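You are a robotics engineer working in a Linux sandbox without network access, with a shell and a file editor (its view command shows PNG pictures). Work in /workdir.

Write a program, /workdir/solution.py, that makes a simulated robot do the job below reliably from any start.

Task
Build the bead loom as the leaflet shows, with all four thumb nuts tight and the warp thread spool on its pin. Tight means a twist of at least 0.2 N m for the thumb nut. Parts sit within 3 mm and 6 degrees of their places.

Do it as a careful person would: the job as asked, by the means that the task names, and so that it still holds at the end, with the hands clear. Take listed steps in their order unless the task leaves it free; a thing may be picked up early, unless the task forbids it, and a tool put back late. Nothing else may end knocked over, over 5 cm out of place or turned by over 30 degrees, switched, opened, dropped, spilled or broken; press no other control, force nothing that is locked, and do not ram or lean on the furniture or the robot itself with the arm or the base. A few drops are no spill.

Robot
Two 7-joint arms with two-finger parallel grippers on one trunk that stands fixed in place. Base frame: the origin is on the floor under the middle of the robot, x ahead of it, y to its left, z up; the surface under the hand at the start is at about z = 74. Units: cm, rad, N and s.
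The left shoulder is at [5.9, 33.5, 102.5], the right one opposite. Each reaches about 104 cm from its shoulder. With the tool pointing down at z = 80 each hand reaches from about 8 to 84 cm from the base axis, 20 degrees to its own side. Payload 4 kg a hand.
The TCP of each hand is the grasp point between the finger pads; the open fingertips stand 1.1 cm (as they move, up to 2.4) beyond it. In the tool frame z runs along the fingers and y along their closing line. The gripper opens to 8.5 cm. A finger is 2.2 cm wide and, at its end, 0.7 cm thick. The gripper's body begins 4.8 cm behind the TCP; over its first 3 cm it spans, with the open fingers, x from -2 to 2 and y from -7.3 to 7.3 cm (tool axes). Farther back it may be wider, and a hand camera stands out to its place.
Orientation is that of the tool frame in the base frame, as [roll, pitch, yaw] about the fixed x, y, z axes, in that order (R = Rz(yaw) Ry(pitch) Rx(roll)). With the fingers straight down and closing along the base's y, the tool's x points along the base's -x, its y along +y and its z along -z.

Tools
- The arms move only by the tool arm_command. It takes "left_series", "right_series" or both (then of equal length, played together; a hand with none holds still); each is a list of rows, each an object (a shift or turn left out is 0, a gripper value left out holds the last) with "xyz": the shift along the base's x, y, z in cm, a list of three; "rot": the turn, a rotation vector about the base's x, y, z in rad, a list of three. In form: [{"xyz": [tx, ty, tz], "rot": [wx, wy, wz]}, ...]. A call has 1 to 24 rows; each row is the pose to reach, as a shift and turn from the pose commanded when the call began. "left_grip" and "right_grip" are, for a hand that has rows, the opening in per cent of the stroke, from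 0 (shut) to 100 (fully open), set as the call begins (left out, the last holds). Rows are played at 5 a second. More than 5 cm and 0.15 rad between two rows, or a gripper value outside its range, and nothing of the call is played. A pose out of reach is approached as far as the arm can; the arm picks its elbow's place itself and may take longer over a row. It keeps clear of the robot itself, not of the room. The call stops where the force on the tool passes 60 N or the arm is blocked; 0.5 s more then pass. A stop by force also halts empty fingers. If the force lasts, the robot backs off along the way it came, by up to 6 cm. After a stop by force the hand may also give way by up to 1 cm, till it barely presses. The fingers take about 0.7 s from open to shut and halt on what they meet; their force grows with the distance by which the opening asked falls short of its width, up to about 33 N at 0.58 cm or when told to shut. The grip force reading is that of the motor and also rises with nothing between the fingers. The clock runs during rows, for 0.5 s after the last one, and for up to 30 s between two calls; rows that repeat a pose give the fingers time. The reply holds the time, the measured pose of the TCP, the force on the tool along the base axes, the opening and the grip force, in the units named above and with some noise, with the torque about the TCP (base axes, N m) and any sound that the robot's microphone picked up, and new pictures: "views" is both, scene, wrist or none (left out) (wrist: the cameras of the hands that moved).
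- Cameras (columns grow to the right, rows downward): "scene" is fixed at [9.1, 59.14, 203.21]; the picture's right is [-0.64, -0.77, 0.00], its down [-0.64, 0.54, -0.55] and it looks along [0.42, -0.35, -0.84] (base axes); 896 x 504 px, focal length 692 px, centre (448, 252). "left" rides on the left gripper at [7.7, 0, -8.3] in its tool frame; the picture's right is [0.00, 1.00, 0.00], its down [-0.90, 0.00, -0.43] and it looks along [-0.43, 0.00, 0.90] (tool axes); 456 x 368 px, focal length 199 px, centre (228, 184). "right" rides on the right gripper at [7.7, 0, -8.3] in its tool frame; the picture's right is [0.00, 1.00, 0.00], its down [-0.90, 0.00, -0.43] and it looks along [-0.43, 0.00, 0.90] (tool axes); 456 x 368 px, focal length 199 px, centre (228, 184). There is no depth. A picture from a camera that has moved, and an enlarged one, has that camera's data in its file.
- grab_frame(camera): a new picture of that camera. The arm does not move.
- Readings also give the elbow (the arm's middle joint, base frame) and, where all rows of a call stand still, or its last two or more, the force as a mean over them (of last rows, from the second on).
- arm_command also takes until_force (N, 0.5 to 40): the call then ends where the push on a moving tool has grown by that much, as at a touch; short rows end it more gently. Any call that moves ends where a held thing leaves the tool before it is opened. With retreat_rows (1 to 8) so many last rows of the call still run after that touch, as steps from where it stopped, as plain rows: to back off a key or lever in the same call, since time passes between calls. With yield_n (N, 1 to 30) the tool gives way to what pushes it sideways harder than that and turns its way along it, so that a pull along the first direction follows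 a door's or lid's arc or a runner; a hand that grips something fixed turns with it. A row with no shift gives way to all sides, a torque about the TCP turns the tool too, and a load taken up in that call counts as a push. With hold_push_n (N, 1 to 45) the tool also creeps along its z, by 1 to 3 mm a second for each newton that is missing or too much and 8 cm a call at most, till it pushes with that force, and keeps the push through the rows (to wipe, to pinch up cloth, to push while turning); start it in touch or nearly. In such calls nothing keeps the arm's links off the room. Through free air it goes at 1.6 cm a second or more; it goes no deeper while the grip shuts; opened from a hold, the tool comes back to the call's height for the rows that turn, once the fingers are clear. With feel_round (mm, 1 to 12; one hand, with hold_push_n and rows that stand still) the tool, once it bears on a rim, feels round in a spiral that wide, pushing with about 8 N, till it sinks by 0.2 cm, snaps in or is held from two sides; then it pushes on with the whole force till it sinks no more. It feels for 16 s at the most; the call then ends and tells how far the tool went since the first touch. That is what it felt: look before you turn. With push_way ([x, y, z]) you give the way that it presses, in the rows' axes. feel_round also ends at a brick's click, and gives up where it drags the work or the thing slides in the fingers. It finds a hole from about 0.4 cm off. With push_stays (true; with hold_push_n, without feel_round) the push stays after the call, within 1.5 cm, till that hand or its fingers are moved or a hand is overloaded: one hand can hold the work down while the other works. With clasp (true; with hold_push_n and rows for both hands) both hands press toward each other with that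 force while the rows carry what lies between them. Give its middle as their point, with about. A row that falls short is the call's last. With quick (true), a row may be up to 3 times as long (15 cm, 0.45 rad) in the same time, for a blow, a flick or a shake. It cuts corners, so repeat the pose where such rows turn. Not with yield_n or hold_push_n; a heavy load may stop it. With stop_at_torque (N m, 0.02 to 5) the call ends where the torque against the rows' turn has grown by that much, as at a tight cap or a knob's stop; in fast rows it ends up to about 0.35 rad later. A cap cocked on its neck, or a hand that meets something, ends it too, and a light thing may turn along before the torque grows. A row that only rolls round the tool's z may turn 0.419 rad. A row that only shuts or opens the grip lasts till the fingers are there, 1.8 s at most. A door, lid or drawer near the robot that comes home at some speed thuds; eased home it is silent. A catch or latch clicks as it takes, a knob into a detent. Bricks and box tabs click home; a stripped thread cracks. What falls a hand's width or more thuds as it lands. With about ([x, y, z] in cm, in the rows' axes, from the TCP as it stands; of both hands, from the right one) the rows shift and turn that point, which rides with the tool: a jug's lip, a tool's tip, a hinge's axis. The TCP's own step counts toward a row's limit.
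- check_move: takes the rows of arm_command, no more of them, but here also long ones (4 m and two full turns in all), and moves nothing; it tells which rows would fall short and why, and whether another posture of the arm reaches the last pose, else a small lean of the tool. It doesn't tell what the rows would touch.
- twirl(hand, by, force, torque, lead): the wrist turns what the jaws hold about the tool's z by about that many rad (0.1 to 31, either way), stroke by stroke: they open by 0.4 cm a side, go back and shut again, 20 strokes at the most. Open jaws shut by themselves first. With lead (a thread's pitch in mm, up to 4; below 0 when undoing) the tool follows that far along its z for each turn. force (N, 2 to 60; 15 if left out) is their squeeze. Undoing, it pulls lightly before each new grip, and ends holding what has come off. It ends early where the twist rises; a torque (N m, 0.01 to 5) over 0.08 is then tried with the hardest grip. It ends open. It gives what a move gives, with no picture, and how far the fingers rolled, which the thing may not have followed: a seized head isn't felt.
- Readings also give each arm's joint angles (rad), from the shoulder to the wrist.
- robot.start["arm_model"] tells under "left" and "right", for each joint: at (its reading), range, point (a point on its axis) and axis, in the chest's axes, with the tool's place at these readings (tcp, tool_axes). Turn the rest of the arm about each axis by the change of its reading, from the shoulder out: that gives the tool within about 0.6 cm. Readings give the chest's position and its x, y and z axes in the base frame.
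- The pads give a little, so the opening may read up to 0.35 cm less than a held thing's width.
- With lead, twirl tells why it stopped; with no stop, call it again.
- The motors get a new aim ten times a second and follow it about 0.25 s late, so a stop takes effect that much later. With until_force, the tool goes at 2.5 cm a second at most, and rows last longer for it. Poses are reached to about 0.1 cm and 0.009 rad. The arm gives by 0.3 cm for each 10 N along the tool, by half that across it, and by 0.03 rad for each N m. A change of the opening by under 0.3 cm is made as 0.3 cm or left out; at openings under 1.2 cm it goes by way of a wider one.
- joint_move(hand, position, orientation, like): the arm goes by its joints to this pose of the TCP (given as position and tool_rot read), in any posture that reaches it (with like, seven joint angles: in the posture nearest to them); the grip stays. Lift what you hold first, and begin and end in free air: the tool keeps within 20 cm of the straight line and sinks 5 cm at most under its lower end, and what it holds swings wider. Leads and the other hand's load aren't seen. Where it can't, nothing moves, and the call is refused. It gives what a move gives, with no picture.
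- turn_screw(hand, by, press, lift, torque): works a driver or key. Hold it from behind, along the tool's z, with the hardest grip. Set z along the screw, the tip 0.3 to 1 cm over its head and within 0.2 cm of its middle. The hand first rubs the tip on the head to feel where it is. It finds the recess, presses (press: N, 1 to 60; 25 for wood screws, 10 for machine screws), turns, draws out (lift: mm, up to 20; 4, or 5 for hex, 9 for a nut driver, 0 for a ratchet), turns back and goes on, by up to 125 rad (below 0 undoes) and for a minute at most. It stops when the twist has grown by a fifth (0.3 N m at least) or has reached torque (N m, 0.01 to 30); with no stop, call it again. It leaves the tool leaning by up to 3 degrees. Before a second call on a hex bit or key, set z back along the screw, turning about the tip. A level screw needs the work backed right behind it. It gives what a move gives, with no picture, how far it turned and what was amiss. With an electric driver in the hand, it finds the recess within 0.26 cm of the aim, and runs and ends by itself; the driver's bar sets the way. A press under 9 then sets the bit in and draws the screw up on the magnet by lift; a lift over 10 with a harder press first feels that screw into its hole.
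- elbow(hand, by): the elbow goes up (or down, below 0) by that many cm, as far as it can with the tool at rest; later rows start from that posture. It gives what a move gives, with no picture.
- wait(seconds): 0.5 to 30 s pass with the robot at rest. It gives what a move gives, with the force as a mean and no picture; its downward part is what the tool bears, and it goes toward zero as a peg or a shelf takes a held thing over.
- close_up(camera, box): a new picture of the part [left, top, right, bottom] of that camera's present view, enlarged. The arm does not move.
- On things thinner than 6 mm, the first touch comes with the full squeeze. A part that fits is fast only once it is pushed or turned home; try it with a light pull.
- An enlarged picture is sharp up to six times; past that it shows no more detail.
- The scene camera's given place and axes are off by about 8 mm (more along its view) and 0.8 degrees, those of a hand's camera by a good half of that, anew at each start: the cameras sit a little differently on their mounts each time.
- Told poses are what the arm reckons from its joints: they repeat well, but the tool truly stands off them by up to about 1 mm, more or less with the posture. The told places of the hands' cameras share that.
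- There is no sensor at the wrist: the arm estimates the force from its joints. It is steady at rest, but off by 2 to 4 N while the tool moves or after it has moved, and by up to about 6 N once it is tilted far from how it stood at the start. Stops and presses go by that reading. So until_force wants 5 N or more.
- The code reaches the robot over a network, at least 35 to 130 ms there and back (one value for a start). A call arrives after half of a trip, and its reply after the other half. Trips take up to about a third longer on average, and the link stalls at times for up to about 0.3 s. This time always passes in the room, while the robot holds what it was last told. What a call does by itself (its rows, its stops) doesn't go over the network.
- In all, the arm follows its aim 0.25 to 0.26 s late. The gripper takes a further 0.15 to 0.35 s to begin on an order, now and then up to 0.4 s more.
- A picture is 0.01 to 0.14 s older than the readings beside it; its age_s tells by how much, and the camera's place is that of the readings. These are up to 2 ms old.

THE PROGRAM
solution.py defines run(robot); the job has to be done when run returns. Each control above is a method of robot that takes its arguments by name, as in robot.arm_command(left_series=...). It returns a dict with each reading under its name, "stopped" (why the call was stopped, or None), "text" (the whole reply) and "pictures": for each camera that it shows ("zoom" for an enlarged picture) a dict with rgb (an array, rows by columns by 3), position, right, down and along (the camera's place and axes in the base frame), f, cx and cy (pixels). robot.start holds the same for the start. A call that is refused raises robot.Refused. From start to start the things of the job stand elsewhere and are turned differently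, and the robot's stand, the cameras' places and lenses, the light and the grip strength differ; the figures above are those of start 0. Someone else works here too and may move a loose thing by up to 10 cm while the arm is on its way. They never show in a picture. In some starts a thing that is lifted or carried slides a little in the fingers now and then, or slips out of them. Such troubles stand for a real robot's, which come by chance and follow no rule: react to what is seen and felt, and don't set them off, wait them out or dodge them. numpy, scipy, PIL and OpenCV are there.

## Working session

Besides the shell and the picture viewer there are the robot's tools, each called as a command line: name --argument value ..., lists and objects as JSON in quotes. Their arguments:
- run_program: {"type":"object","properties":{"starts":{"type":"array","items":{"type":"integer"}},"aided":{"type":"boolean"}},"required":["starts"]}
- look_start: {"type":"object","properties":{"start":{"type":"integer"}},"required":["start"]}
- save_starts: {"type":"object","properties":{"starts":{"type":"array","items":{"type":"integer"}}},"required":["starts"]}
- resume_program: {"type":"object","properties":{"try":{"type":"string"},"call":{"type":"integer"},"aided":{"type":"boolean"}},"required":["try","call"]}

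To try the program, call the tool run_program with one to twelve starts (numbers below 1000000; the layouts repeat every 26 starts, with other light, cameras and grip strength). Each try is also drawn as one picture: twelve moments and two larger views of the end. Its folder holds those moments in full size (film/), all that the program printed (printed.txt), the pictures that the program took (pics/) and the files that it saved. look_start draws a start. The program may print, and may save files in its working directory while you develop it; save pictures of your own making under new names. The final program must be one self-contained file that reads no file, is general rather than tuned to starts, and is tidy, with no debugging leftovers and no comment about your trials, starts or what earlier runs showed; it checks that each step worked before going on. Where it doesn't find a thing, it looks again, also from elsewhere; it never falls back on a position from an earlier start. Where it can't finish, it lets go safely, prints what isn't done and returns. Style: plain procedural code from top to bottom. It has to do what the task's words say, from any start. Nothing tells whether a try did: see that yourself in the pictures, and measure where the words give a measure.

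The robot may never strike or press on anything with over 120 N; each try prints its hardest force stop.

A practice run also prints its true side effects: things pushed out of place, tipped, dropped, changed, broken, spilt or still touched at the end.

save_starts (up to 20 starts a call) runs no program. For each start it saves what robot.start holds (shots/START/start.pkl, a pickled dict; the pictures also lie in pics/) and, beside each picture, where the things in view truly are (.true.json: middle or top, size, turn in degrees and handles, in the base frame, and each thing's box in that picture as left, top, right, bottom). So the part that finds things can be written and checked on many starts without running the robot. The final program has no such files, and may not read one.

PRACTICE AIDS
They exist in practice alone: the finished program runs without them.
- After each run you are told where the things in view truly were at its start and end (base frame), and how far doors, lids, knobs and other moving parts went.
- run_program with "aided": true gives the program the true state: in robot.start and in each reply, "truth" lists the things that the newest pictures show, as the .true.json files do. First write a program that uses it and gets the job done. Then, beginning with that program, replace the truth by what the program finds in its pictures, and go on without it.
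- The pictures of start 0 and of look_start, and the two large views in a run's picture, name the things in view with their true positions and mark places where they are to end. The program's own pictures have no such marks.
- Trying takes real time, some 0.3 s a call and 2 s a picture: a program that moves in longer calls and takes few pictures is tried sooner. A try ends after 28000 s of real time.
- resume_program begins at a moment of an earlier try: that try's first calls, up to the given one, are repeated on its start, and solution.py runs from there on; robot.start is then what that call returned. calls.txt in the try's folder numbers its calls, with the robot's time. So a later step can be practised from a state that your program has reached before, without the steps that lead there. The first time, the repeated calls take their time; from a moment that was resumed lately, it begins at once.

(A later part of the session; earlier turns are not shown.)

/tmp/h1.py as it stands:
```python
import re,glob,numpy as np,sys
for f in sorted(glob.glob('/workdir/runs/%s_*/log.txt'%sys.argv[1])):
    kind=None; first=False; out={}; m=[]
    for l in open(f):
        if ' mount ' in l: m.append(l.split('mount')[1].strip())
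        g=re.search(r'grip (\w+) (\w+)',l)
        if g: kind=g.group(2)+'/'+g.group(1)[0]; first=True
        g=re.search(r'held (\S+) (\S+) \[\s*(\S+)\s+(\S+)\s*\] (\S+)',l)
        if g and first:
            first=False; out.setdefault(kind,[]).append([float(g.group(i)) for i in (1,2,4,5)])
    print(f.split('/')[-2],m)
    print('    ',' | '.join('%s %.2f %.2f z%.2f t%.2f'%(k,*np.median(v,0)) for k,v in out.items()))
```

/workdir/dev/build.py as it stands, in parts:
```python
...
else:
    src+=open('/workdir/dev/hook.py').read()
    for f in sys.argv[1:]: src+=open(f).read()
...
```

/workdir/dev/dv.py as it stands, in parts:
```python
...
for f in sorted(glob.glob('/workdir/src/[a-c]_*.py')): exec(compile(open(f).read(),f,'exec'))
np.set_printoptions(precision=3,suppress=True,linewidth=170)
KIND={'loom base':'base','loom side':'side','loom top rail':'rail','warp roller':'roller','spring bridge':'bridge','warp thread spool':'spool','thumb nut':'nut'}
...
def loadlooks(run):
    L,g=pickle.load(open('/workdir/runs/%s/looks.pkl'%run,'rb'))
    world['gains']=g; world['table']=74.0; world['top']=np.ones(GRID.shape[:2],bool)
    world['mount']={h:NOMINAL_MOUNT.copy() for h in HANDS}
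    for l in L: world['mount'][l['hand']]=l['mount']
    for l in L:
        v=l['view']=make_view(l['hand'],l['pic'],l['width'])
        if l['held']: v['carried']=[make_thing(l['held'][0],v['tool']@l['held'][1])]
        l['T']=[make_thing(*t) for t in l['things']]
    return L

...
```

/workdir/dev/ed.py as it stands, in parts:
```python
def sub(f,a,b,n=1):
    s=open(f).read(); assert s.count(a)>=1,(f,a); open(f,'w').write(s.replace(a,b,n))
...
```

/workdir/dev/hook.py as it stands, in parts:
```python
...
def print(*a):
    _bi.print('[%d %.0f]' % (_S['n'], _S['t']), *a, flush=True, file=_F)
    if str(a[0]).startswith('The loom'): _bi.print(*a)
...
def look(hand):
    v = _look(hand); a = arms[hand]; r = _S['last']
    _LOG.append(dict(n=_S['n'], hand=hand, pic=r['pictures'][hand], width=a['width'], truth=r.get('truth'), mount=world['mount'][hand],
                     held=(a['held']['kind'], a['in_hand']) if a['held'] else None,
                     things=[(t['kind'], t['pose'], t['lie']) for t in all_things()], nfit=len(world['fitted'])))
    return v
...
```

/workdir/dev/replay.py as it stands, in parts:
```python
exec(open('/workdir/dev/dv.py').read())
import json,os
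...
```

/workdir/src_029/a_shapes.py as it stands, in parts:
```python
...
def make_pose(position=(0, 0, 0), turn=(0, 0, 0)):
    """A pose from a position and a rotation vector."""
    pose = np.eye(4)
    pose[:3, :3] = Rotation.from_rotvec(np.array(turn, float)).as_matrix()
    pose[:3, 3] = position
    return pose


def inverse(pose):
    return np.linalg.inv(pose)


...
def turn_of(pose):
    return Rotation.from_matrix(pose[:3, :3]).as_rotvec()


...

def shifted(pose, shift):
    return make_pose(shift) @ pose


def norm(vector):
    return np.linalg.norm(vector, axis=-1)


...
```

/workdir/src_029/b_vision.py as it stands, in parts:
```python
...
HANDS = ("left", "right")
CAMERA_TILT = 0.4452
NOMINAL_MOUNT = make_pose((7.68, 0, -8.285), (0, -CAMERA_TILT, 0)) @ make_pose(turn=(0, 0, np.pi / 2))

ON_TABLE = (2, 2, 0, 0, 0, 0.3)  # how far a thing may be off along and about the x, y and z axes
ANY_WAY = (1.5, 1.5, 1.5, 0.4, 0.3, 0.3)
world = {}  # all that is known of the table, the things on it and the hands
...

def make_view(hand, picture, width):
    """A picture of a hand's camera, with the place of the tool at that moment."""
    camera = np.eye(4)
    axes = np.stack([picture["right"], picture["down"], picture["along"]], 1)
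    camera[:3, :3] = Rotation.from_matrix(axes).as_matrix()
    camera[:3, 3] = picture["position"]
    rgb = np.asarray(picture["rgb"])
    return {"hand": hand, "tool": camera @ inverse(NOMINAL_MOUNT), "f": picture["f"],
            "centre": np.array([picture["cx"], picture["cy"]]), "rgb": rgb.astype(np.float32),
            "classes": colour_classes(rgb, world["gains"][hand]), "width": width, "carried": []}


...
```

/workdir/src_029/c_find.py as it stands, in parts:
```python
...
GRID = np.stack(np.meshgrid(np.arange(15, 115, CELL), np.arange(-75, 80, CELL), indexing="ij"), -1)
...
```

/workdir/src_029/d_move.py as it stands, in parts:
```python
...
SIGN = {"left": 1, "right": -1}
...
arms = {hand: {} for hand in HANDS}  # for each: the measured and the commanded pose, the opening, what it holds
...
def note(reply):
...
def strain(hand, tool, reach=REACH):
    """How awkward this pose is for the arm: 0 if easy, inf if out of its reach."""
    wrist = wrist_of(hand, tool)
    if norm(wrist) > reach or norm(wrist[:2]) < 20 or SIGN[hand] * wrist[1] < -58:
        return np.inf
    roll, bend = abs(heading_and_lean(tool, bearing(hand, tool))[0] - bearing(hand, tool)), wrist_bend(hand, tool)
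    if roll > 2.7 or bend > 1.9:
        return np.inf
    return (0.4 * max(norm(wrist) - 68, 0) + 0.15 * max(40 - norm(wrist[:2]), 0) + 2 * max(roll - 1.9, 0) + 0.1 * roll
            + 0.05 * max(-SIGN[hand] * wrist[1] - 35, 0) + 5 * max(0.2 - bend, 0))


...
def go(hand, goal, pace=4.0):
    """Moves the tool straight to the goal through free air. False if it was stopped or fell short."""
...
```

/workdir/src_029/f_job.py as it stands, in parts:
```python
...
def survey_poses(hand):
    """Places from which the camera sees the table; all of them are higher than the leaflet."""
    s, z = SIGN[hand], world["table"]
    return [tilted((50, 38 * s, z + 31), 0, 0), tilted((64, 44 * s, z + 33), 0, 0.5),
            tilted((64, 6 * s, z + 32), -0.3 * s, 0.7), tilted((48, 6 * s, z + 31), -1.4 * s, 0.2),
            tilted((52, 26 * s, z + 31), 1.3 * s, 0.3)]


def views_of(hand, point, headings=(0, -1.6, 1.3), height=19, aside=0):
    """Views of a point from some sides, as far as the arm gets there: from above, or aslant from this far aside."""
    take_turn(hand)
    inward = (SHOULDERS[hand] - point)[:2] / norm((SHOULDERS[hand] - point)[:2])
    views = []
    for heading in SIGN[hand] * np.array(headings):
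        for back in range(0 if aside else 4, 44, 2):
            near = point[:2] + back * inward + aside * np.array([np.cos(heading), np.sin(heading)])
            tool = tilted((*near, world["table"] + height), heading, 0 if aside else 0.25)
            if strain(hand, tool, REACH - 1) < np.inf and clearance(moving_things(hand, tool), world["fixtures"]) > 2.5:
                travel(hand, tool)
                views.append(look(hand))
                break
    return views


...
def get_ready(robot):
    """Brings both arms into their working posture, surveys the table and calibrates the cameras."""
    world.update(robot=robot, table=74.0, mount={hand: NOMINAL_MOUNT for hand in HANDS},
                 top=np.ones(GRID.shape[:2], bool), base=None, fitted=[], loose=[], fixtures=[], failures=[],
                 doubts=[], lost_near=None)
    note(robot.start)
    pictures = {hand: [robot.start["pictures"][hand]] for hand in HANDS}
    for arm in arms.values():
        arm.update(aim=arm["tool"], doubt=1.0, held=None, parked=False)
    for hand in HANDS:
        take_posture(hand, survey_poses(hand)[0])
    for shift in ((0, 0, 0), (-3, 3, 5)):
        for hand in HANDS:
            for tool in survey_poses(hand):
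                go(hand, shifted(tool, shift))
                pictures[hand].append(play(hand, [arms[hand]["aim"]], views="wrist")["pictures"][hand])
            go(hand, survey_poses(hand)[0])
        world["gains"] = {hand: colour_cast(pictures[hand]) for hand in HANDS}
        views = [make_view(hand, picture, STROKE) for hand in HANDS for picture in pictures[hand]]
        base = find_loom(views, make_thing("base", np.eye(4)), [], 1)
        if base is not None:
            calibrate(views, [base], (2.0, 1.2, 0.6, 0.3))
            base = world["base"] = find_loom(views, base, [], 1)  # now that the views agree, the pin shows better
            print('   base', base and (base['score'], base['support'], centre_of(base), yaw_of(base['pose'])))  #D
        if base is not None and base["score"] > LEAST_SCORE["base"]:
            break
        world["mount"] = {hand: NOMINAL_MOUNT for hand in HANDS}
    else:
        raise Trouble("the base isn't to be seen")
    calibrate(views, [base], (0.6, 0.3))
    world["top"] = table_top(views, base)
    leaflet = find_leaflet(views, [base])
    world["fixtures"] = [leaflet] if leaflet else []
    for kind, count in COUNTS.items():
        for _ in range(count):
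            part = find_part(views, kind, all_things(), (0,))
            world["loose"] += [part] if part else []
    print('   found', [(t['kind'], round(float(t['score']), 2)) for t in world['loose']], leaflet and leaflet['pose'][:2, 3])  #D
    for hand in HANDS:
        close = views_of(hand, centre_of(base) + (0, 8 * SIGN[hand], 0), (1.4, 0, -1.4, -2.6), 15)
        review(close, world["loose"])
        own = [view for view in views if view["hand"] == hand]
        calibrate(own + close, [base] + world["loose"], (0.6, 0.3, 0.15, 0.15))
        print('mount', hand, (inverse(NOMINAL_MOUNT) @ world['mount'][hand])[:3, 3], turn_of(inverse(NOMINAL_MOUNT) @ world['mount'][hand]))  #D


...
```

```bash
cd /workdir && cat > /tmp/e.py <<'E'
exec(open('/workdir/dev/ed.py').read())
sub(B,'''CAMERA_TILT = 0.4452
NOMINAL_MOUNT = make_pose((7.68, 0, -8.285), (0, -CAMERA_TILT, 0)) @ make_pose(turn=(0, 0, np.pi / 2))

''','')
sub(B,'''def make_view(hand, picture, width):
    """A picture of a hand's camera, with the place of the tool at that moment."""
    camera = np.eye(4)
    axes = np.stack([picture["right"], picture["down"], picture["along"]], 1)
    camera[:3, :3] = Rotation.from_matrix(axes).as_matrix()
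    camera[:3, 3] = picture["position"]
    rgb = np.asarray(picture["rgb"])
    return {"hand": hand, "tool": camera @ inverse(NOMINAL_MOUNT), "f": picture["f"],
''','''def told_camera(picture):
    axes = np.stack([picture["right"], picture["down"], picture["along"]], 1)
    return make_pose(picture["position"], Rotation.from_matrix(axes).as_rotvec())


def make_view(hand, picture, width):
    """A picture of a hand's camera, with the place of the tool at that moment."""
    rgb = np.asarray(picture["rgb"])
    return {"hand": hand, "tool": told_camera(picture) @ inverse(world["told_mount"][hand]), "f": picture["f"],
''')
sub(A,'''def shifted(pose, shift):''','''def mean_pose(poses):
    mean = np.mean(poses, 0)
    return make_pose(mean[:3, 3], turn_of(mean))


def shifted(pose, shift):''')
sub(F,'''    world.update(robot=robot, table=74.0, mount={hand: NOMINAL_MOUNT for hand in HANDS},
                 top=np.ones(GRID.shape[:2], bool), base=None, fitted=[], loose=[], fixtures=[], failures=[],
                 doubts=[], lost_near=None)
    note(robot.start)
    pictures = {hand: [robot.start["pictures"][hand]] for hand in HANDS}
''','''    world.update(robot=robot, table=74.0, top=np.ones(GRID.shape[:2], bool), base=None, fitted=[], loose=[],
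                 fixtures=[], failures=[], doubts=[], lost_near=None)
    note(robot.start)
    pictures, mounts = {hand: [robot.start["pictures"][hand]] for hand in HANDS}, {hand: [] for hand in HANDS}
''')
sub(F,'''["pictures"][hand])
            go(hand, survey_poses(hand)[0])
''','''["pictures"][hand])
                mounts[hand].append(inverse(arms[hand]["tool"]) @ told_camera(pictures[hand][-1]))
            go(hand, survey_poses(hand)[0])
        world["told_mount"] = {hand: mean_pose(mounts[hand]) for hand in HANDS}
        world["mount"] = dict(world["told_mount"])
''')
sub(F,'''        world["mount"] = {hand: NOMINAL_MOUNT for hand in HANDS}
    else:''','''    else:''')
sub(F,'''        print('mount', hand, (inverse(NOMINAL_MOUNT) @ world['mount'][hand])[:3, 3], turn_of(inverse(NOMINAL_MOUNT) @ world['mount'][hand]))  #D''',
'''        print('mount', hand, world['told_mount'][hand][:3, 3], (inverse(world['told_mount'][hand]) @ world['mount'][hand])[:3, 3], turn_of(inverse(world['told_mount'][hand]) @ world['mount'][hand]))  #D''')
sub(F,'''    for heading in SIGN[hand] * np.array(headings):
        for back in range(0 if aside else 4, 44, 2):''','''    for heading in SIGN[hand] * np.array(headings):
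        for back in sorted(range(-10, 44, 2), key=lambda back: abs(back - (0.5 if aside else 4.5))):''')
sub(D,'''    if norm(wrist) > reach or norm(wrist[:2]) < 20 or SIGN[hand] * wrist[1] < -58:''','''    if norm(wrist) > reach or norm(wrist[:2]) < 20 or wrist[0] < 3 or SIGN[hand] * wrist[1] < -58:''')
# dev tools
sub('/workdir/dev/hook.py',"mount=world['mount'][hand],","mount=world['mount'][hand], told=world['told_mount'][hand],")
sub('/workdir/dev/dv.py',"np.set_printoptions","NOMINAL_MOUNT = make_pose((7.68, 0, -8.285), (0, -0.4452, 0)) @ make_pose(turn=(0, 0, np.pi / 2))\nworld['told_mount']={h:NOMINAL_MOUNT for h in HANDS}\nnp.set_printoptions")
sub('/workdir/dev/dv.py',"    for l in L: world['mount'][l['hand']]=l['mount']","    for l in L: world['mount'][l['hand']]=l['mount']; world['told_mount'][l['hand']]=l.get('told',NOMINAL_MOUNT)")
E
python3 /tmp/e.py && python3 dev/build.py && sed -n '/^def get_ready/,/^# ----/p' src/f_job.py; sed -n '/^def relay/,/^def clear_hands/p' src/f_job.py
```

```text
2025 lines
def get_ready(robot):
    """Brings both arms into their working posture, surveys the table and calibrates the cameras."""
    world.update(robot=robot, table=74.0, top=np.ones(GRID.shape[:2], bool), base=None, fitted=[], loose=[],
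                 fixtures=[], failures=[], doubts=[], lost_near=None)
    note(robot.start)
    pictures, mounts = {hand: [robot.start["pictures"][hand]] for hand in HANDS}, {hand: [] for hand in HANDS}
    for arm in arms.values():
        arm.update(aim=arm["tool"], doubt=1.0, held=None, parked=False)
    for hand in HANDS:
        take_posture(hand, survey_poses(hand)[0])
    for shift in ((0, 0, 0), (-3, 3, 5)):
        for hand in HANDS:
            for tool in survey_poses(hand):
                go(hand, shifted(tool, shift))
                pictures[hand].append(play(hand, [arms[hand]["aim"]], views="wrist")["pictures"][hand])
                mounts[hand].append(inverse(arms[hand]["tool"]) @ told_camera(pictures[hand][-1]))
            go(hand, survey_poses(hand)[0])
        world["told_mount"] = {hand: mean_pose(mounts[hand]) for hand in HANDS}
        world["mount"] = dict(world["told_mount"])
        world["gains"] = {hand: colour_cast(pictures[hand]) for hand in HANDS}
        views = [make_view(hand, picture, STROKE) for hand in HANDS for picture in pictures[hand]]
        base = find_loom(views, make_thing("base", np.eye(4)), [], 1)
        if base is not None:
            calibrate(views, [base], (2.0, 1.2, 0.6, 0.3))
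            base = world["base"] = find_loom(views, base, [], 1)  # now that the views agree, the pin shows better
            print('   base', base and (base['score'], base['support'], centre_of(base), yaw_of(base['pose'])))  #D
        if base is not None and base["score"] > LEAST_SCORE["base"]:
            break
    else:
        raise Trouble("the base isn't to be seen")
    calibrate(views, [base], (0.6, 0.3))
    world["top"] = table_top(views, base)
    leaflet = find_leaflet(views, [base])
    world["fixtures"] = [leaflet] if leaflet else []
    for kind, count in COUNTS.items():
        for _ in range(count):
            part = find_part(views, kind, all_things(), (0,))
            world["loose"] += [part] if part else []
    print('   found', [(t['kind'], round(float(t['score']), 2)) for t in world['loose']], leaflet and leaflet['pose'][:2, 3])  #D
    for hand in HANDS:
        close = views_of(hand, centre_of(base) + (0, 8 * SIGN[hand], 0), (1.4, 0, -1.4, -2.6), 15)
        review(close, world["loose"])
        own = [view for view in views if view["hand"] == hand]
        calibrate(own + close, [base] + world["loose"], (0.6, 0.3, 0.15, 0.15))
        print('mount', hand, world['told_mount'][hand][:3, 3], (inverse(world['told_mount'][hand]) @ world['mount'][hand])[:3, 3], turn_of(inverse(world['told_mount'][hand]) @ world['mount'][hand]))  #D


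# ---------------------------------------------------------------- taking and putting down
def relay(plan):
    print('relay', plan['hand'], plan['part']['kind'], centre_of(plan['part']), '->', plan['put']['pose'][:2, 3], 'cost %.1f' % plan['grasp']['cost'], plan['grasp']['square'], plan['part']['lie'], plan['grasp']['lie'])  #D
    world["plan"] = plan
    take(plan)
    put_down(plan["hand"], plan["put"])


def slide(plan):
    """Draws a part over the table with the shut fingers on its top. Then it has to be sought again."""
    hand, part, arm = plan["hand"], plan["part"], arms[plan["hand"]]
    print('slide', hand, part['kind'], centre_of(part), plan['shift'])  #D
    take_turn(hand)
    travel(hand, shifted(plan["tool"], (CARRY - lowest([hand_at(plan["tool"], 0)])) * UP))
    set_opening(hand, 0)
    if press(hand, shifted(plan["tool"], -1.2 * UP), 6):
        way = between(hand, arm["aim"], shifted(arm["aim"], plan["shift"]), 0.7)
        follow(hand, way, hold_push_n=8, push_way=[0, 0, -1])
        part["pose"] = shifted(part["pose"], plan["shift"])
    rise(hand)
    forget(part)


def clear_hands():
```

run_program --starts '[1016,1013,25,1020,1021,1022,1023,1024,1025,1026,1027,1028]' --aided true

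```text
start 1016: the program ran to its end; ended at 2704 s after 813 calls; force stops 0; side effects: none; picture: runs/031_start1016/film.png
truly, at the start (base frame, cm): loom base middle [66.7, 5.7, 77.9], turned -90.0 degrees; loom side middle [68.8, 40.8, 76.0], turned 4.0 degrees; loom top rail middle [69.2, 28.6, 74.6], turned 5.0 degrees; warp roller middle [78.3, -9.5, 75.3], turned 162.0 degrees; spring bridge middle [63.4, -22.4, 75.7], turned -45.0 degrees; loom side middle [67.4, 51.9, 76.0], turned -173.0 degrees; loom top rail middle [70.7, 34.3, 74.6], turned 179.0 degrees; warp roller middle [79.8, 12.3, 75.3], turned -152.0 degrees; spring bridge middle [52.2, -29.5, 75.7], turned -155.0 degrees; warp thread spool middle [69.0, -38.6, 76.6], turned 75.0 degrees; thumb nut middle [48.7, -13.3, 74.8], turned -115.0 degrees; thumb nut middle [51.1, 9.3, 74.8], turned 115.0 degrees; thumb nut middle [49.2, 15.6, 74.8], turned -63.0 degrees; thumb nut middle [50.6, -4.1, 74.8], turned 68.0 degrees
truly, at the end (base frame, cm): loom base middle [64.6, 6.1, 77.9], turned -92.0 degrees; loom side middle [69.2, 8.7, 77.8], turned -92.0 degrees; loom top rail middle [69.2, 8.7, 80.4], turned -91.0 degrees; warp roller middle [64.4, -3.6, 79.3], turned 88.0 degrees; spring bridge middle [64.6, -0.3, 80.3], turned -92.0 degrees; loom side middle [60.2, 9.1, 77.8], turned 88.0 degrees; loom top rail middle [60.2, 9.0, 80.4], turned 88.0 degrees; warp roller middle [65.2, 21.4, 79.3], turned -92.0 degrees; spring bridge middle [65.0, 18.1, 80.3], turned -92.0 degrees; warp thread spool middle [64.2, -9.1, 78.4], turned 128.0 degrees; thumb nut middle [60.0, 4.5, 81.8], turned -29.0 degrees; thumb nut middle [69.3, 13.2, 81.8], turned -143.0 degrees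; thumb nut middle [69.0, 4.2, 81.8], turned 25.0 degrees; thumb nut middle [60.3, 13.5, 81.8], turned 172.0 degrees
The loom is built.

start 1013: the program ran to its end; ended at 1545 s after 437 calls; force stops 0; side effects: none; picture: runs/031_start1013/film.png
truly, at the start (base frame, cm): loom base middle [45.9, -12.3, 77.9], turned -94.0 degrees; loom side middle [39.6, 19.3, 76.0], turned 154.0 degrees; loom top rail middle [61.1, -4.3, 74.6], turned -79.0 degrees; warp roller middle [66.8, -33.3, 75.3], turned -106.0 degrees; spring bridge middle [32.3, -37.0, 75.7], turned -122.0 degrees; loom side middle [54.1, 31.0, 76.0], turned 4.0 degrees; loom top rail middle [46.1, 37.9, 74.6], turned -176.0 degrees; warp roller middle [49.8, -51.1, 75.3], turned -131.0 degrees; spring bridge middle [31.7, -11.7, 75.7], turned -129.0 degrees; warp thread spool middle [52.3, -40.5, 76.6], turned 115.0 degrees; thumb nut middle [61.4, 14.4, 74.8], turned -67.0 degrees; thumb nut middle [45.1, -38.7, 74.8], turned 49.0 degrees; thumb nut middle [34.5, -24.6, 74.8], turned -155.0 degrees; thumb nut middle [31.3, -49.7, 74.8], turned -176.0 degrees
truly, at the end (base frame, cm): loom base middle [45.9, -12.1, 77.9], turned -94.0 degrees; loom side middle [41.6, -9.1, 77.8], turned 86.0 degrees; loom top rail middle [50.6, -9.6, 80.4], turned -94.0 degrees; warp roller middle [46.9, 3.1, 79.3], turned -94.0 degrees; spring bridge middle [45.5, -18.6, 80.3], turned -94.0 degrees; loom side middle [50.5, -9.7, 77.8], turned -94.0 degrees; loom top rail middle [41.6, -9.1, 80.4], turned 86.0 degrees; warp roller middle [45.2, -21.8, 79.3], turned -94.0 degrees; spring bridge middle [46.7, -0.2, 80.3], turned -94.0 degrees; warp thread spool middle [45.0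, -27.3, 78.4], turned 135.0 degrees; thumb nut middle [50.8, -5.2, 81.8], turned -8.0 degrees; thumb nut middle [50.2, -14.2, 81.8], turned 166.0 degrees; thumb nut middle [41.8, -4.6, 81.8], turned -47.0 degrees; thumb nut middle [41.3, -13.6, 81.8], turned -28.0 degrees
The loom is built.

start 25: the program ran to its end; ended at 1623 s after 483 calls; force stops 0; side effects: none; picture: runs/031_start25/film.png
truly, at the start (base frame, cm): loom base middle [45.9, -12.3, 77.9], turned -94.0 degrees; loom side middle [39.6, 19.3, 76.0], turned 154.0 degrees; loom top rail middle [61.1, -4.3, 74.6], turned -79.0 degrees; warp roller middle [66.8, -33.3, 75.3], turned -106.0 degrees; spring bridge middle [32.3, -37.0, 75.7], turned -122.0 degrees; loom side middle [54.1, 31.0, 76.0], turned 4.0 degrees; loom top rail middle [46.1, 37.9, 74.6], turned -176.0 degrees; warp roller middle [49.8, -51.1, 75.3], turned -131.0 degrees; spring bridge middle [31.7, -11.7, 75.7], turned -129.0 degrees; warp thread spool middle [52.3, -40.5, 76.6], turned 115.0 degrees; thumb nut middle [61.4, 14.4, 74.8], turned -67.0 degrees; thumb nut middle [45.1, -38.7, 74.8], turned 49.0 degrees; thumb nut middle [34.5, -24.6, 74.8], turned -155.0 degrees; thumb nut middle [31.3, -49.7, 74.8], turned -176.0 degrees
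truly, at the end (base frame, cm): loom base middle [45.8, -12.1, 77.9], turned -95.0 degrees; loom side middle [41.6, -8.9, 77.8], turned 85.0 degrees; loom top rail middle [50.6, -9.7, 80.4], turned -95.0 degrees; warp roller middle [47.2, 3.2, 79.3], turned -95.0 degrees; spring bridge middle [45.3, -18.4, 80.3], turned -95.0 degrees; loom side middle [50.5, -9.7, 77.8], turned -95.0 degrees; loom top rail middle [41.6, -8.9, 80.4], turned 85.0 degrees; warp roller middle [45.0, -21.7, 79.3], turned -95.0 degrees; spring bridge middle [46.9, -0.2, 80.3], turned -95.0 degrees; warp thread spool middle [44.4, -27.2, 78.4], turned 137.0 degrees; thumb nut middle [50.9, -5.3, 81.8], turned 8.0 degrees; thumb nut middle [50.1, -14.2, 81.8], turned 159.0 degrees; thumb nut middle [42.0, -4.5, 81.8], turned -9.0 degrees; thumb nut middle [41.2, -13.4, 81.8], turned -9.0 degrees
The loom is built.

start 1020: the program ran to its end; ended at 1941 s after 596 calls; force stops 0; side effects: none; picture: runs/031_start1020/film.png
truly, at the start (base frame, cm): loom base middle [70.3, 7.7, 77.9], turned -89.0 degrees; loom side middle [75.5, 47.4, 76.0], turned 11.0 degrees; loom top rail middle [75.9, 31.3, 74.6], turned -173.0 degrees; warp roller middle [89.8, -7.8, 75.3], turned -174.0 degrees; spring bridge middle [82.0, -27.1, 75.7], turned 22.0 degrees; loom side middle [71.2, 57.5, 76.0], turned -15.0 degrees; loom top rail middle [68.1, 38.9, 74.6], turned 176.0 degrees; warp roller middle [71.5, -27.4, 75.3], turned 142.0 degrees; spring bridge middle [60.5, -27.3, 75.7], turned -136.0 degrees; warp thread spool middle [56.8, -17.7, 76.6], turned -168.0 degrees; thumb nut middle [82.7, 1.0, 74.8], turned 69.0 degrees; thumb nut middle [59.8, 23.0,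 74.8], turned 154.0 degrees; thumb nut middle [75.5, -16.8, 74.8], turned -110.0 degrees; thumb nut middle [55.8, 7.3, 74.8], turned 131.0 degrees
truly, at the end (base frame, cm): loom base middle [65.9, 8.2, 77.9], turned -94.0 degrees; loom side middle [70.6, 10.7, 77.8], turned -94.0 degrees; loom top rail middle [70.6, 10.6, 80.4], turned 86.0 degrees; warp roller middle [65.3, -1.5, 79.3], turned -94.0 degrees; spring bridge middle [65.4, 1.8, 80.3], turned 86.0 degrees; loom side middle [61.6, 11.3, 77.8], turned -94.0 degrees; loom top rail middle [61.7, 11.3, 80.4], turned 86.0 degrees; warp roller middle [67.0, 23.4, 79.3], turned 86.0 degrees; spring bridge middle [66.8, 20.1, 80.3], turned -94.0 degrees; warp thread spool middle [64.9, -6.9, 78.4], turned -166.0 degrees; thumb nut middle [61.3, 6.8, 81.8], turned -136.0 degrees; thumb nut middle [70.3, 6.2, 81.8], turned -151.0 degrees; thumb nut middle [62.0, 15.8, 81.8], turned -13.0 degrees; thumb nut middle [71.0, 15.1, 81.8], turned -137.0 degrees
The loom is built.

start 1021: the program ran to its end; ended at 2301 s after 643 calls; force stops 0; side effects: none; picture: runs/031_start1021/film.png
truly, at the start (base frame, cm): loom base middle [66.2, 2.3, 77.9], turned 96.0 degrees; loom side middle [62.8, 34.7, 76.0], turned -1.0 degrees; loom top rail middle [65.2, 23.5, 74.6], turned 0.0 degrees; warp roller middle [75.0, -26.9, 75.3], turned -81.0 degrees; spring bridge middle [53.0, -29.3, 75.7], turned -119.0 degrees; loom side middle [61.7, 48.9, 76.0], turned -33.0 degrees; loom top rail middle [63.6, 29.3, 74.6], turned -1.0 degrees; warp roller middle [83.5, -32.7, 75.3], turned 90.0 degrees; spring bridge middle [49.9, -11.3, 75.7], turned -124.0 degrees; warp thread spool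 middle [63.1, -43.7, 76.6], turned 121.0 degrees; thumb nut middle [80.5, 3.3, 74.8], turned 176.0 degrees; thumb nut middle [52.3, -0.2, 74.8], turned 64.0 degrees; thumb nut middle [54.6, 13.6, 74.8], turned -166.0 degrees; thumb nut middle [49.6, 18.7, 74.8], turned 141.0 degrees
truly, at the end (base frame, cm): loom base middle [64.0, 2.1, 77.9], turned 98.0 degrees; loom side middle [68.9, 0.0, 77.8], turned -82.0 degrees; loom top rail middle [68.9, 0.1, 80.4], turned -82.0 degrees; warp roller middle [66.3, -13.0, 79.3], turned -82.0 degrees; spring bridge middle [63.2, 8.4, 80.3], turned -82.0 degrees; loom side middle [60.1, -1.3, 77.8], turned -82.0 degrees; loom top rail middle [60.0, -1.2, 80.4], turned -82.0 degrees; warp roller middle [62.8, 11.7, 79.3], turned 98.0 degrees; spring bridge middle [65.7, -9.7, 80.3], turned -82.0 degrees; warp thread spool middle [61.9, 17.1, 78.4], turned -169.0 degrees; thumb nut middle [59.3, 3.2, 81.8], turned -138.0 degrees; thumb nut middle [69.5, -4.4, 81.8], turned 129.0 degrees; thumb nut middle [68.2, 4.5, 81.8], turned -79.0 degrees; thumb nut middle [60.6, -5.7, 81.8], turned -151.0 degrees
The loom is built.

start 1022: the program ran to its end; ended at 1619 s after 489 calls; force stops 0; side effects: none; picture: runs/031_start1022/film.png
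truly, at the start (base frame, cm): loom base middle [72.6, -1.7, 77.9], turned -78.0 degrees; loom side middle [64.8, 49.8, 76.0], turned 1.0 degrees; loom top rail middle [62.8, 21.3, 74.6], turned -2.0 degrees; warp roller middle [68.9, -29.6, 75.3], turned -97.0 degrees; spring bridge middle [58.0, -44.6, 75.7], turned 54.0 degrees; loom side middle [71.3, 41.8, 76.0], turned 6.0 degrees; loom top rail middle [62.6, 27.9, 74.6], turned 2.0 degrees; warp roller middle [90.0, -37.1, 75.3], turned 114.0 degrees; spring bridge middle [52.4, -36.6, 75.7], turned 71.0 degrees; warp thread spool middle [51.7, -26.4, 76.6], turned -82.0 degrees; thumb nut middle [50.7, 35.4, 74.8], turned -91.0 degrees; thumb nut middle [70.9, 34.5, 74.8], turned 150.0 degrees; thumb nut middle [57.6, 0.5, 74.8], turned -164.0 degrees; thumb nut middle [58.1, 5.4, 74.8], turned -159.0 degrees
truly, at the end (base frame, cm): loom base middle [64.6, -3.5, 77.9], turned -83.0 degrees; loom side middle [59.9, -1.2, 77.8], turned -83.0 degrees; loom top rail middle [68.8, -0.3, 80.4], turned -83.0 degrees; warp roller middle [66.0, -13.0, 79.3], turned -83.0 degrees; spring bridge middle [63.3, 8.5, 80.3], turned 97.0 degrees; loom side middle [68.8, -0.1, 77.8], turned -83.0 degrees; loom top rail middle [59.9, -1.2, 80.4], turned -83.0 degrees; warp roller middle [62.9, 11.8, 79.3], turned 97.0 degrees; spring bridge middle [65.5, -9.8, 80.3], turned 97.0 degrees; warp thread spool middle [66.5, -18.5, 78.4], turned -71.0 degrees; thumb nut middle [59.3, 3.2, 81.8], turned -41.0 degrees; thumb nut middle [60.3, -5.8, 81.8], turned -165.0 degrees; thumb nut middle [69.3, -4.7, 81.8], turned -74.0 degrees; thumb nut middle [68.2, 4.2, 81.8], turned -59.0 degrees
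The loom is built.

start 1023: the program ran to its end; ended at 2181 s after 625 calls; force stops 0; side effects: none; picture: runs/031_start1023/film.png
truly, at the start (base frame, cm): loom base middle [53.8, 3.1, 77.9], turned -90.0 degrees; loom side middle [50.7, 45.1, 76.0], turned 2.0 degrees; loom top rail middle [52.8, 27.2, 74.6], turned -6.0 degrees; warp roller middle [70.8, -35.6, 75.3], turned 80.0 degrees; spring bridge middle [44.2, -39.1, 75.7], turned -84.0 degrees; loom side middle [47.1, 56.7, 76.0], turned -166.0 degrees; loom top rail middle [55.6, 38.2, 74.6], turned -5.0 degrees; warp roller middle [65.1, -19.3, 75.3], turned 167.0 degrees; spring bridge middle [45.2, -21.4, 75.7], turned 131.0 degrees; warp thread spool middle [42.2, -7.7, 76.6], turned 102.0 degrees; thumb nut middle [43.5, 16.1, 74.8], turned 170.0 degrees; thumb nut middle [36.0, 3.4, 74.8], turned -55.0 degrees; thumb nut middle [65.3, 15.7, 74.8], turned -26.0 degrees; thumb nut middle [42.3, -2.2, 74.8], turned 104.0 degrees; loom leaflet middle [83.0, 13.6, 87.3], turned -86.0 degrees
truly, at the end (base frame, cm): loom base middle [53.6, 2.9, 77.9], turned -90.0 degrees; loom side middle [58.2, 5.6, 77.8], turned -90.0 degrees; loom top rail middle [58.2, 5.6, 80.4], turned -90.0 degrees; warp roller middle [53.7, -6.9, 79.3], turned 90.0 degrees; spring bridge middle [53.7, -3.6, 80.3], turned -90.0 degrees; loom side middle [49.2, 5.6, 77.8], turned 90.0 degrees; loom top rail middle [49.2, 5.6, 80.4], turned -90.0 degrees; warp roller middle [53.7, 18.0, 79.3], turned 90.0 degrees; spring bridge middle [53.8, 14.8, 80.3], turned 90.0 degrees; warp thread spool middle [53.7, -12.4, 78.4], turned 90.0 degrees; thumb nut middle [49.2, 10.2, 81.8], turned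 -114.0 degrees; thumb nut middle [49.1, 1.2, 81.8], turned 35.0 degrees; thumb nut middle [58.2, 10.1, 81.8], turned 45.0 degrees; thumb nut middle [58.1, 1.1, 81.8], turned 172.0 degrees
The loom is built.

start 1024: the program ran to its end; ended at 3209 s after 1068 calls; force stops 0; side effects: none; picture: runs/031_start1024/film.png
truly, at the start (base frame, cm): loom base middle [68.4, 7.3, 77.9], turned -86.0 degrees; loom side middle [73.8, 43.8, 76.0], turned 1.0 degrees; loom top rail middle [67.4, 29.7, 74.6], turned -2.0 degrees; warp roller middle [73.0, -35.5, 75.3], turned -105.0 degrees; spring bridge middle [73.8, -19.7, 75.7], turned 95.0 degrees; loom side middle [70.2, 52.4, 76.0], turned -169.0 degrees; loom top rail middle [75.9, 35.5, 74.6], turned 3.0 degrees; warp roller middle [82.3, -17.7, 75.3], turned -1.0 degrees; spring bridge middle [61.1, -30.2, 75.7], turned 179.0 degrees; warp thread spool middle [83.4, 5.7, 76.6], turned -135.0 degrees; thumb nut middle [55.5, -7.8, 74.8], turned -17.0 degrees; thumb nut middle [82.7, 17.1, 74.8], turned -4.0 degrees; thumb nut middle [56.1, -0.6, 74.8], turned 156.0 degrees; thumb nut middle [59.8, -17.7, 74.8], turned 90.0 degrees
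truly, at the end (base frame, cm): loom base middle [65.1, 7.7, 77.9], turned -89.0 degrees; loom side middle [69.6, 10.7, 77.8], turned -89.0 degrees; loom top rail middle [69.6, 10.7, 80.4], turned -89.0 degrees; warp roller middle [65.5, -1.9, 79.3], turned -88.0 degrees; spring bridge middle [65.4, 1.4, 80.3], turned 91.0 degrees; loom side middle [60.6, 10.4, 77.8], turned 91.0 degrees; loom top rail middle [60.5, 10.4, 80.4], turned -89.0 degrees; warp roller middle [65.0, 23.0, 79.3], turned 91.0 degrees; spring bridge middle [65.0, 19.8, 80.3], turned 91.0 degrees; warp thread spool middle [65.5, -7.4, 78.4], turned -80.0 degrees; thumb nut middle [69.6, 6.1, 81.8], turned -32.0 degrees; thumb nut middle [60.7, 5.9, 81.8], turned 54.0 degrees; thumb nut middle [60.4, 14.9, 81.8], turned 164.0 degrees; thumb nut middle [69.4, 15.1, 81.8], turned -171.0 degrees
The loom is built.

start 1025: the program ran to its end; ended at 2736 s after 888 calls; force stops 0; side effects: none; picture: runs/031_start1025/film.png
truly, at the start (base frame, cm): loom base middle [59.1, -2.8, 77.9], turned -88.0 degrees; loom side middle [55.8, 31.7, 76.0], turned 0.0 degrees; loom top rail middle [57.4, 18.4, 74.6], turned -1.0 degrees; warp roller middle [54.1, -28.6, 75.3], turned 97.0 degrees; spring bridge middle [52.4, -38.1, 75.7], turned -59.0 degrees; loom side middle [58.4, 44.3, 76.0], turned 147.0 degrees; loom top rail middle [63.8, 26.7, 74.6], turned -179.0 degrees; warp roller middle [69.6, -30.0, 75.3], turned 53.0 degrees; spring bridge middle [70.5, -43.9, 75.7], turned -136.0 degrees; warp thread spool middle [53.7, -45.6, 76.6], turned -26.0 degrees; thumb nut middle [45.3, 12.0, 74.8], turned 24.0 degrees; thumb nut middle [73.3, -21.1, 74.8], turned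 -163.0 degrees; thumb nut middle [74.3, -11.6, 74.8], turned -42.0 degrees; thumb nut middle [47.5, -14.2, 74.8], turned 147.0 degrees
truly, at the end (base frame, cm): loom base middle [59.1, -2.7, 77.9], turned -88.0 degrees; loom side middle [63.6, 0.2, 77.8], turned -88.0 degrees; loom top rail middle [54.6, 0.0, 80.4], turned -88.0 degrees; warp roller middle [59.5, -12.4, 79.3], turned 92.0 degrees; spring bridge middle [59.4, -9.1, 80.3], turned -88.0 degrees; loom side middle [54.6, 0.0, 77.8], turned 92.0 degrees; loom top rail middle [63.6, 0.2, 80.4], turned 92.0 degrees; warp roller middle [58.8, 12.6, 79.3], turned 91.0 degrees; spring bridge middle [58.8, 9.3, 80.3], turned -88.0 degrees; warp thread spool middle [59.5, -17.9, 78.4], turned 3.0 degrees; thumb nut middle [54.6, -4.6, 81.8], turned -143.0 degrees; thumb nut middle [54.4, 4.4, 81.8], turned 59.0 degrees; thumb nut middle [63.4, 4.7, 81.8], turned 60.0 degrees; thumb nut middle [63.6, -4.3, 81.8], turned -118.0 degrees
The loom is built.

start 1026: the program ran to its end; ended at 2210 s after 623 calls; force stops 0; side effects: none; picture: runs/031_start1026/film.png
truly, at the start (base frame, cm): loom base middle [66.7, 0.7, 77.9], turned -90.0 degrees; loom side middle [61.2, 36.3, 76.0], turned -13.0 degrees; loom top rail middle [64.4, 21.5, 74.6], turned 0.0 degrees; warp roller middle [53.9, -14.2, 75.3], turned -147.0 degrees; spring bridge middle [66.7, -42.2, 75.7], turned 130.0 degrees; loom side middle [61.0, 49.3, 76.0], turned -10.0 degrees; loom top rail middle [63.7, 28.5, 74.6], turned -3.0 degrees; warp roller middle [56.7, -42.6, 75.3], turned -4.0 degrees; spring bridge middle [80.1, -26.3, 75.7], turned -176.0 degrees; warp thread spool middle [68.4,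 -24.2, 76.6], turned -112.0 degrees; thumb nut middle [53.9, -3.0, 74.8], turned 145.0 degrees; thumb nut middle [51.5, 5.6, 74.8], turned -158.0 degrees; thumb nut middle [65.8, -29.9, 74.8], turned -108.0 degrees; thumb nut middle [78.1, -3.5, 74.8], turned 142.0 degrees
truly, at the end (base frame, cm): loom base middle [63.7, -0.8, 77.9], turned -88.0 degrees; loom side middle [68.0, 2.1, 77.8], turned -88.0 degrees; loom top rail middle [68.0, 2.1, 80.4], turned -88.0 degrees; warp roller middle [63.8, -10.5, 79.3], turned 92.0 degrees; spring bridge middle [63.7, -7.2, 80.3], turned 92.0 degrees; loom side middle [59.0, 1.8, 77.8], turned -88.0 degrees; loom top rail middle [59.1, 1.8, 80.4], turned -88.0 degrees; warp roller middle [62.9, 14.4, 79.3], turned 92.0 degrees; spring bridge middle [63.1, 11.1, 80.3], turned 92.0 degrees; warp thread spool middle [64.2, -16.0, 78.4], turned -99.0 degrees; thumb nut middle [68.2, -2.4, 81.8], turned -131.0 degrees; thumb nut middle [67.9, 6.6, 81.8], turned -64.0 degrees; thumb nut middle [59.2, -2.8, 81.8], turned -9.0 degrees; thumb nut middle [58.9, 6.2, 81.8], turned -92.0 degrees
The loom is built.

start 1027: the program ran to its end; ended at 1918 s after 551 calls; force stops 0; side effects: none; picture: runs/031_start1027/film.png
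truly, at the start (base frame, cm): loom base middle [68.1, 8.6, 77.9], turned 89.0 degrees; loom side middle [73.6, 42.8, 76.0], turned 180.0 degrees; loom top rail middle [66.7, 55.6, 74.6], turned 12.0 degrees; warp roller middle [83.6, -4.4, 75.3], turned -52.0 degrees; spring bridge middle [80.8, -18.4, 75.7], turned -80.0 degrees; loom side middle [68.0, 46.3, 76.0], turned 0.0 degrees; loom top rail middle [72.8, 36.2, 74.6], turned -170.0 degrees; warp roller middle [72.5, -41.7, 75.3], turned -96.0 degrees; spring bridge middle [70.0, -27.7, 75.7], turned 128.0 degrees; warp thread spool middle [57.4, -20.8, 76.6], turned 110.0 degrees; thumb nut middle [63.4, -17.3, 74.8], turned -109.0 degrees; thumb nut middle [57.2, 3.6, 74.8], turned 126.0 degrees; thumb nut middle [55.0, 21.8, 74.8], turned -87.0 degrees; thumb nut middle [69.9, -13.8, 74.8], turned -17.0 degrees
truly, at the end (base frame, cm): loom base middle [63.4, 9.2, 77.9], turned 93.0 degrees; loom side middle [59.1, 6.2, 77.8], turned 93.0 degrees; loom top rail middle [59.1, 6.3, 80.4], turned -87.0 degrees; warp roller middle [63.0, 18.9, 79.3], turned -87.0 degrees; spring bridge middle [63.1, 15.7, 80.3], turned -87.0 degrees; loom side middle [68.0, 6.7, 77.8], turned -87.0 degrees; loom top rail middle [68.0, 6.7, 80.4], turned 93.0 degrees; warp roller middle [64.2, -6.0, 79.3], turned -87.0 degrees; spring bridge middle [64.0, -2.7, 80.3], turned 93.0 degrees; warp thread spool middle [62.6, 24.4, 78.4], turned -176.0 degrees; thumb nut middle [59.2, 1.8, 81.8], turned -4.0 degrees; thumb nut middle [67.8, 11.2, 81.8], turned -119.0 degrees; thumb nut middle [68.2, 2.2, 81.8], turned -31.0 degrees; thumb nut middle [58.8, 10.8, 81.8], turned 89.0 degrees
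The loom is built.

start 1028: the program ran to its end; ended at 2231 s after 635 calls; force stops 0; side effects: none; picture: runs/031_start1028/film.png
truly, at the start (base frame, cm): loom base middle [63.8, 11.8, 77.9], turned -86.0 degrees; loom side middle [58.1, 47.2, 76.0], turned 180.0 degrees; loom top rail middle [60.2, 33.5, 74.6], turned 0.0 degrees; warp roller middle [78.2, 18.9, 75.3], turned -155.0 degrees; spring bridge middle [48.0, -11.0, 75.7], turned -11.0 degrees; loom side middle [63.3, 59.2, 76.0], turned 154.0 degrees; loom top rail middle [73.6, 41.5, 74.6], turned -5.0 degrees; warp roller middle [71.6, -29.7, 75.3], turned -13.0 degrees; spring bridge middle [48.0, 3.4, 75.7], turned 49.0 degrees; warp thread spool middle [58.6, -21.4, 76.6], turned 111.0 degrees; thumb nut middle [45.7, 17.3, 74.8], turned -83.0 degrees; thumb nut middle [48.2, 21.9, 74.8], turned 97.0 degrees; thumb nut middle [49.1, 27.9, 74.8], turned 166.0 degrees; thumb nut middle [59.9, -12.1, 74.8], turned -154.0 degrees
truly, at the end (base frame, cm): loom base middle [63.7, 11.7, 77.9], turned -87.0 degrees; loom side middle [68.0, 14.7, 77.8], turned 93.0 degrees; loom top rail middle [59.1, 14.2, 80.4], turned -87.0 degrees; warp roller middle [64.2, 2.0, 79.3], turned -87.0 degrees; spring bridge middle [63.1, 23.6, 80.3], turned 93.0 degrees; loom side middle [59.1, 14.3, 77.8], turned 93.0 degrees; loom top rail middle [68.1, 14.7, 80.4], turned -87.0 degrees; warp roller middle [62.9, 26.9, 79.3], turned -87.0 degrees; spring bridge middle [64.1, 5.3, 80.3], turned 93.0 degrees; warp thread spool middle [64.5, -3.5, 78.4], turned 126.0 degrees; thumb nut middle [59.3, 9.7, 81.8], turned 4.0 degrees; thumb nut middle [68.3, 10.2, 81.8], turned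 169.0 degrees; thumb nut middle [67.8, 19.2, 81.8], turned -111.0 degrees; thumb nut middle [58.8, 18.7, 81.8], turned -41.0 degrees
The loom is built.
```

```bash
cd /workdir; for d in runs/031*; do echo "== $d $(tail -1 $d/log.txt)"; grep -h "Trying again\|While clearing\|SLID\|SOUND\|stays where" $d/log.txt | sed 's/^\[[0-9 ]*\] *//' | cut -c1-100 | sort | uniq -c; done; python3 /tmp/h1.py 031 | grep -A1 "start1016\|start25"
```

```text
== runs/031_start1013 [437 1545] cpu 49
      1 Trying again: there is no room to take the nut.
== runs/031_start1016 [813 2704] cpu 58
      2 Trying again: the rail doesn't go in.
      1 Trying again: the rail isn't where it was.
== runs/031_start1020 [596 1941] cpu 62
      1 SLID
      1 Trying again: the side has slipped out of the fingers.
== runs/031_start1021 [643 2301] cpu 51
== runs/031_start1022 [489 1619] cpu 51
      1 Trying again: the fingers didn't get hold of the roller.
== runs/031_start1023 [625 2180] cpu 52
      1 Trying again: the bridge doesn't go in.
      1 Trying again: the roller has slipped out of the fingers.
== runs/031_start1024 [1068 3209] cpu 135
      1 SLID
      2 SOUND ['heard: thud']
      2 Trying again: the nut has slipped out of the fingers.
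      1 Trying again: the rail has slipped out of the fingers.
== runs/031_start1025 [888 2736] cpu 112
      1 Trying again: the fingers didn't get hold of the nut.
      2 Trying again: the nut has slipped out of the fingers.
      4 Trying again: the nut isn't where it was.
== runs/031_start1026 [623 2210] cpu 52
      1 SLID
== runs/031_start1027 [551 1918] cpu 51
== runs/031_start1028 [635 2231] cpu 62
      1 Trying again: the roller isn't in its seat.
== runs/031_start25 [483 1623] cpu 55
      1 SOUND ['heard: thud']
      1 Trying again: the fingers didn't get hold of the roller.
      1 Trying again: the rail has slipped out of the fingers.
031_start1016 ['left [ 7.905 -0.025 -8.157] [-0.318  0.832  0.835] [-0.005 -0.008 -0.   ]', 'right [ 7.701  0.017 -8.284] [0.459 0.122 0.144] [ 0.009 -0.004 -0.004]']
     side/l 0.90 0.91 z0.00 t-0.00 | roller/l 0.94 0.96 z0.07 t0.01 | roller/r 0.93 0.93 z-0.05 t0.01 | bridge/l 0.76 0.77 z0.01 t0.02 | bridge/r 0.50 0.60 z0.01 t0.06 | rail/l 0.97 0.96 z-0.07 t0.01 | nut/l 0.93 0.90 z-0.06 t-0.04 | nut/r 0.92 0.92 z-0.00 t0.01 | spool/r 0.83 0.86 z0.01 t-0.04
--
031_start25 ['left [ 7.887  0.004 -8.17 ] [ 0.037  0.86  -0.182] [ 0.009 -0.005  0.004]', 'right [ 7.695 -0.025 -8.285] [0.06  0.113 0.593] [ 0.001 -0.009 -0.005]']
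     side/l 0.91 0.92 z0.04 t-0.01 | roller/r 0.95 0.94 z0.01 t0.01 | bridge/l 0.70 0.71 z0.02 t0.02 | bridge/r 0.44 0.45 z0.20 t0.01 | rail/r 0.97 0.97 z0.01 t0.00 | rail/l 0.97 0.97 z0.06 t-0.01 | nut/l 0.92 0.86 z0.01 t-0.03 | nut/r 0.89 0.90 z0.01 t-0.00 | spool/r 0.79 0.82 z0.08 t-0.03
```

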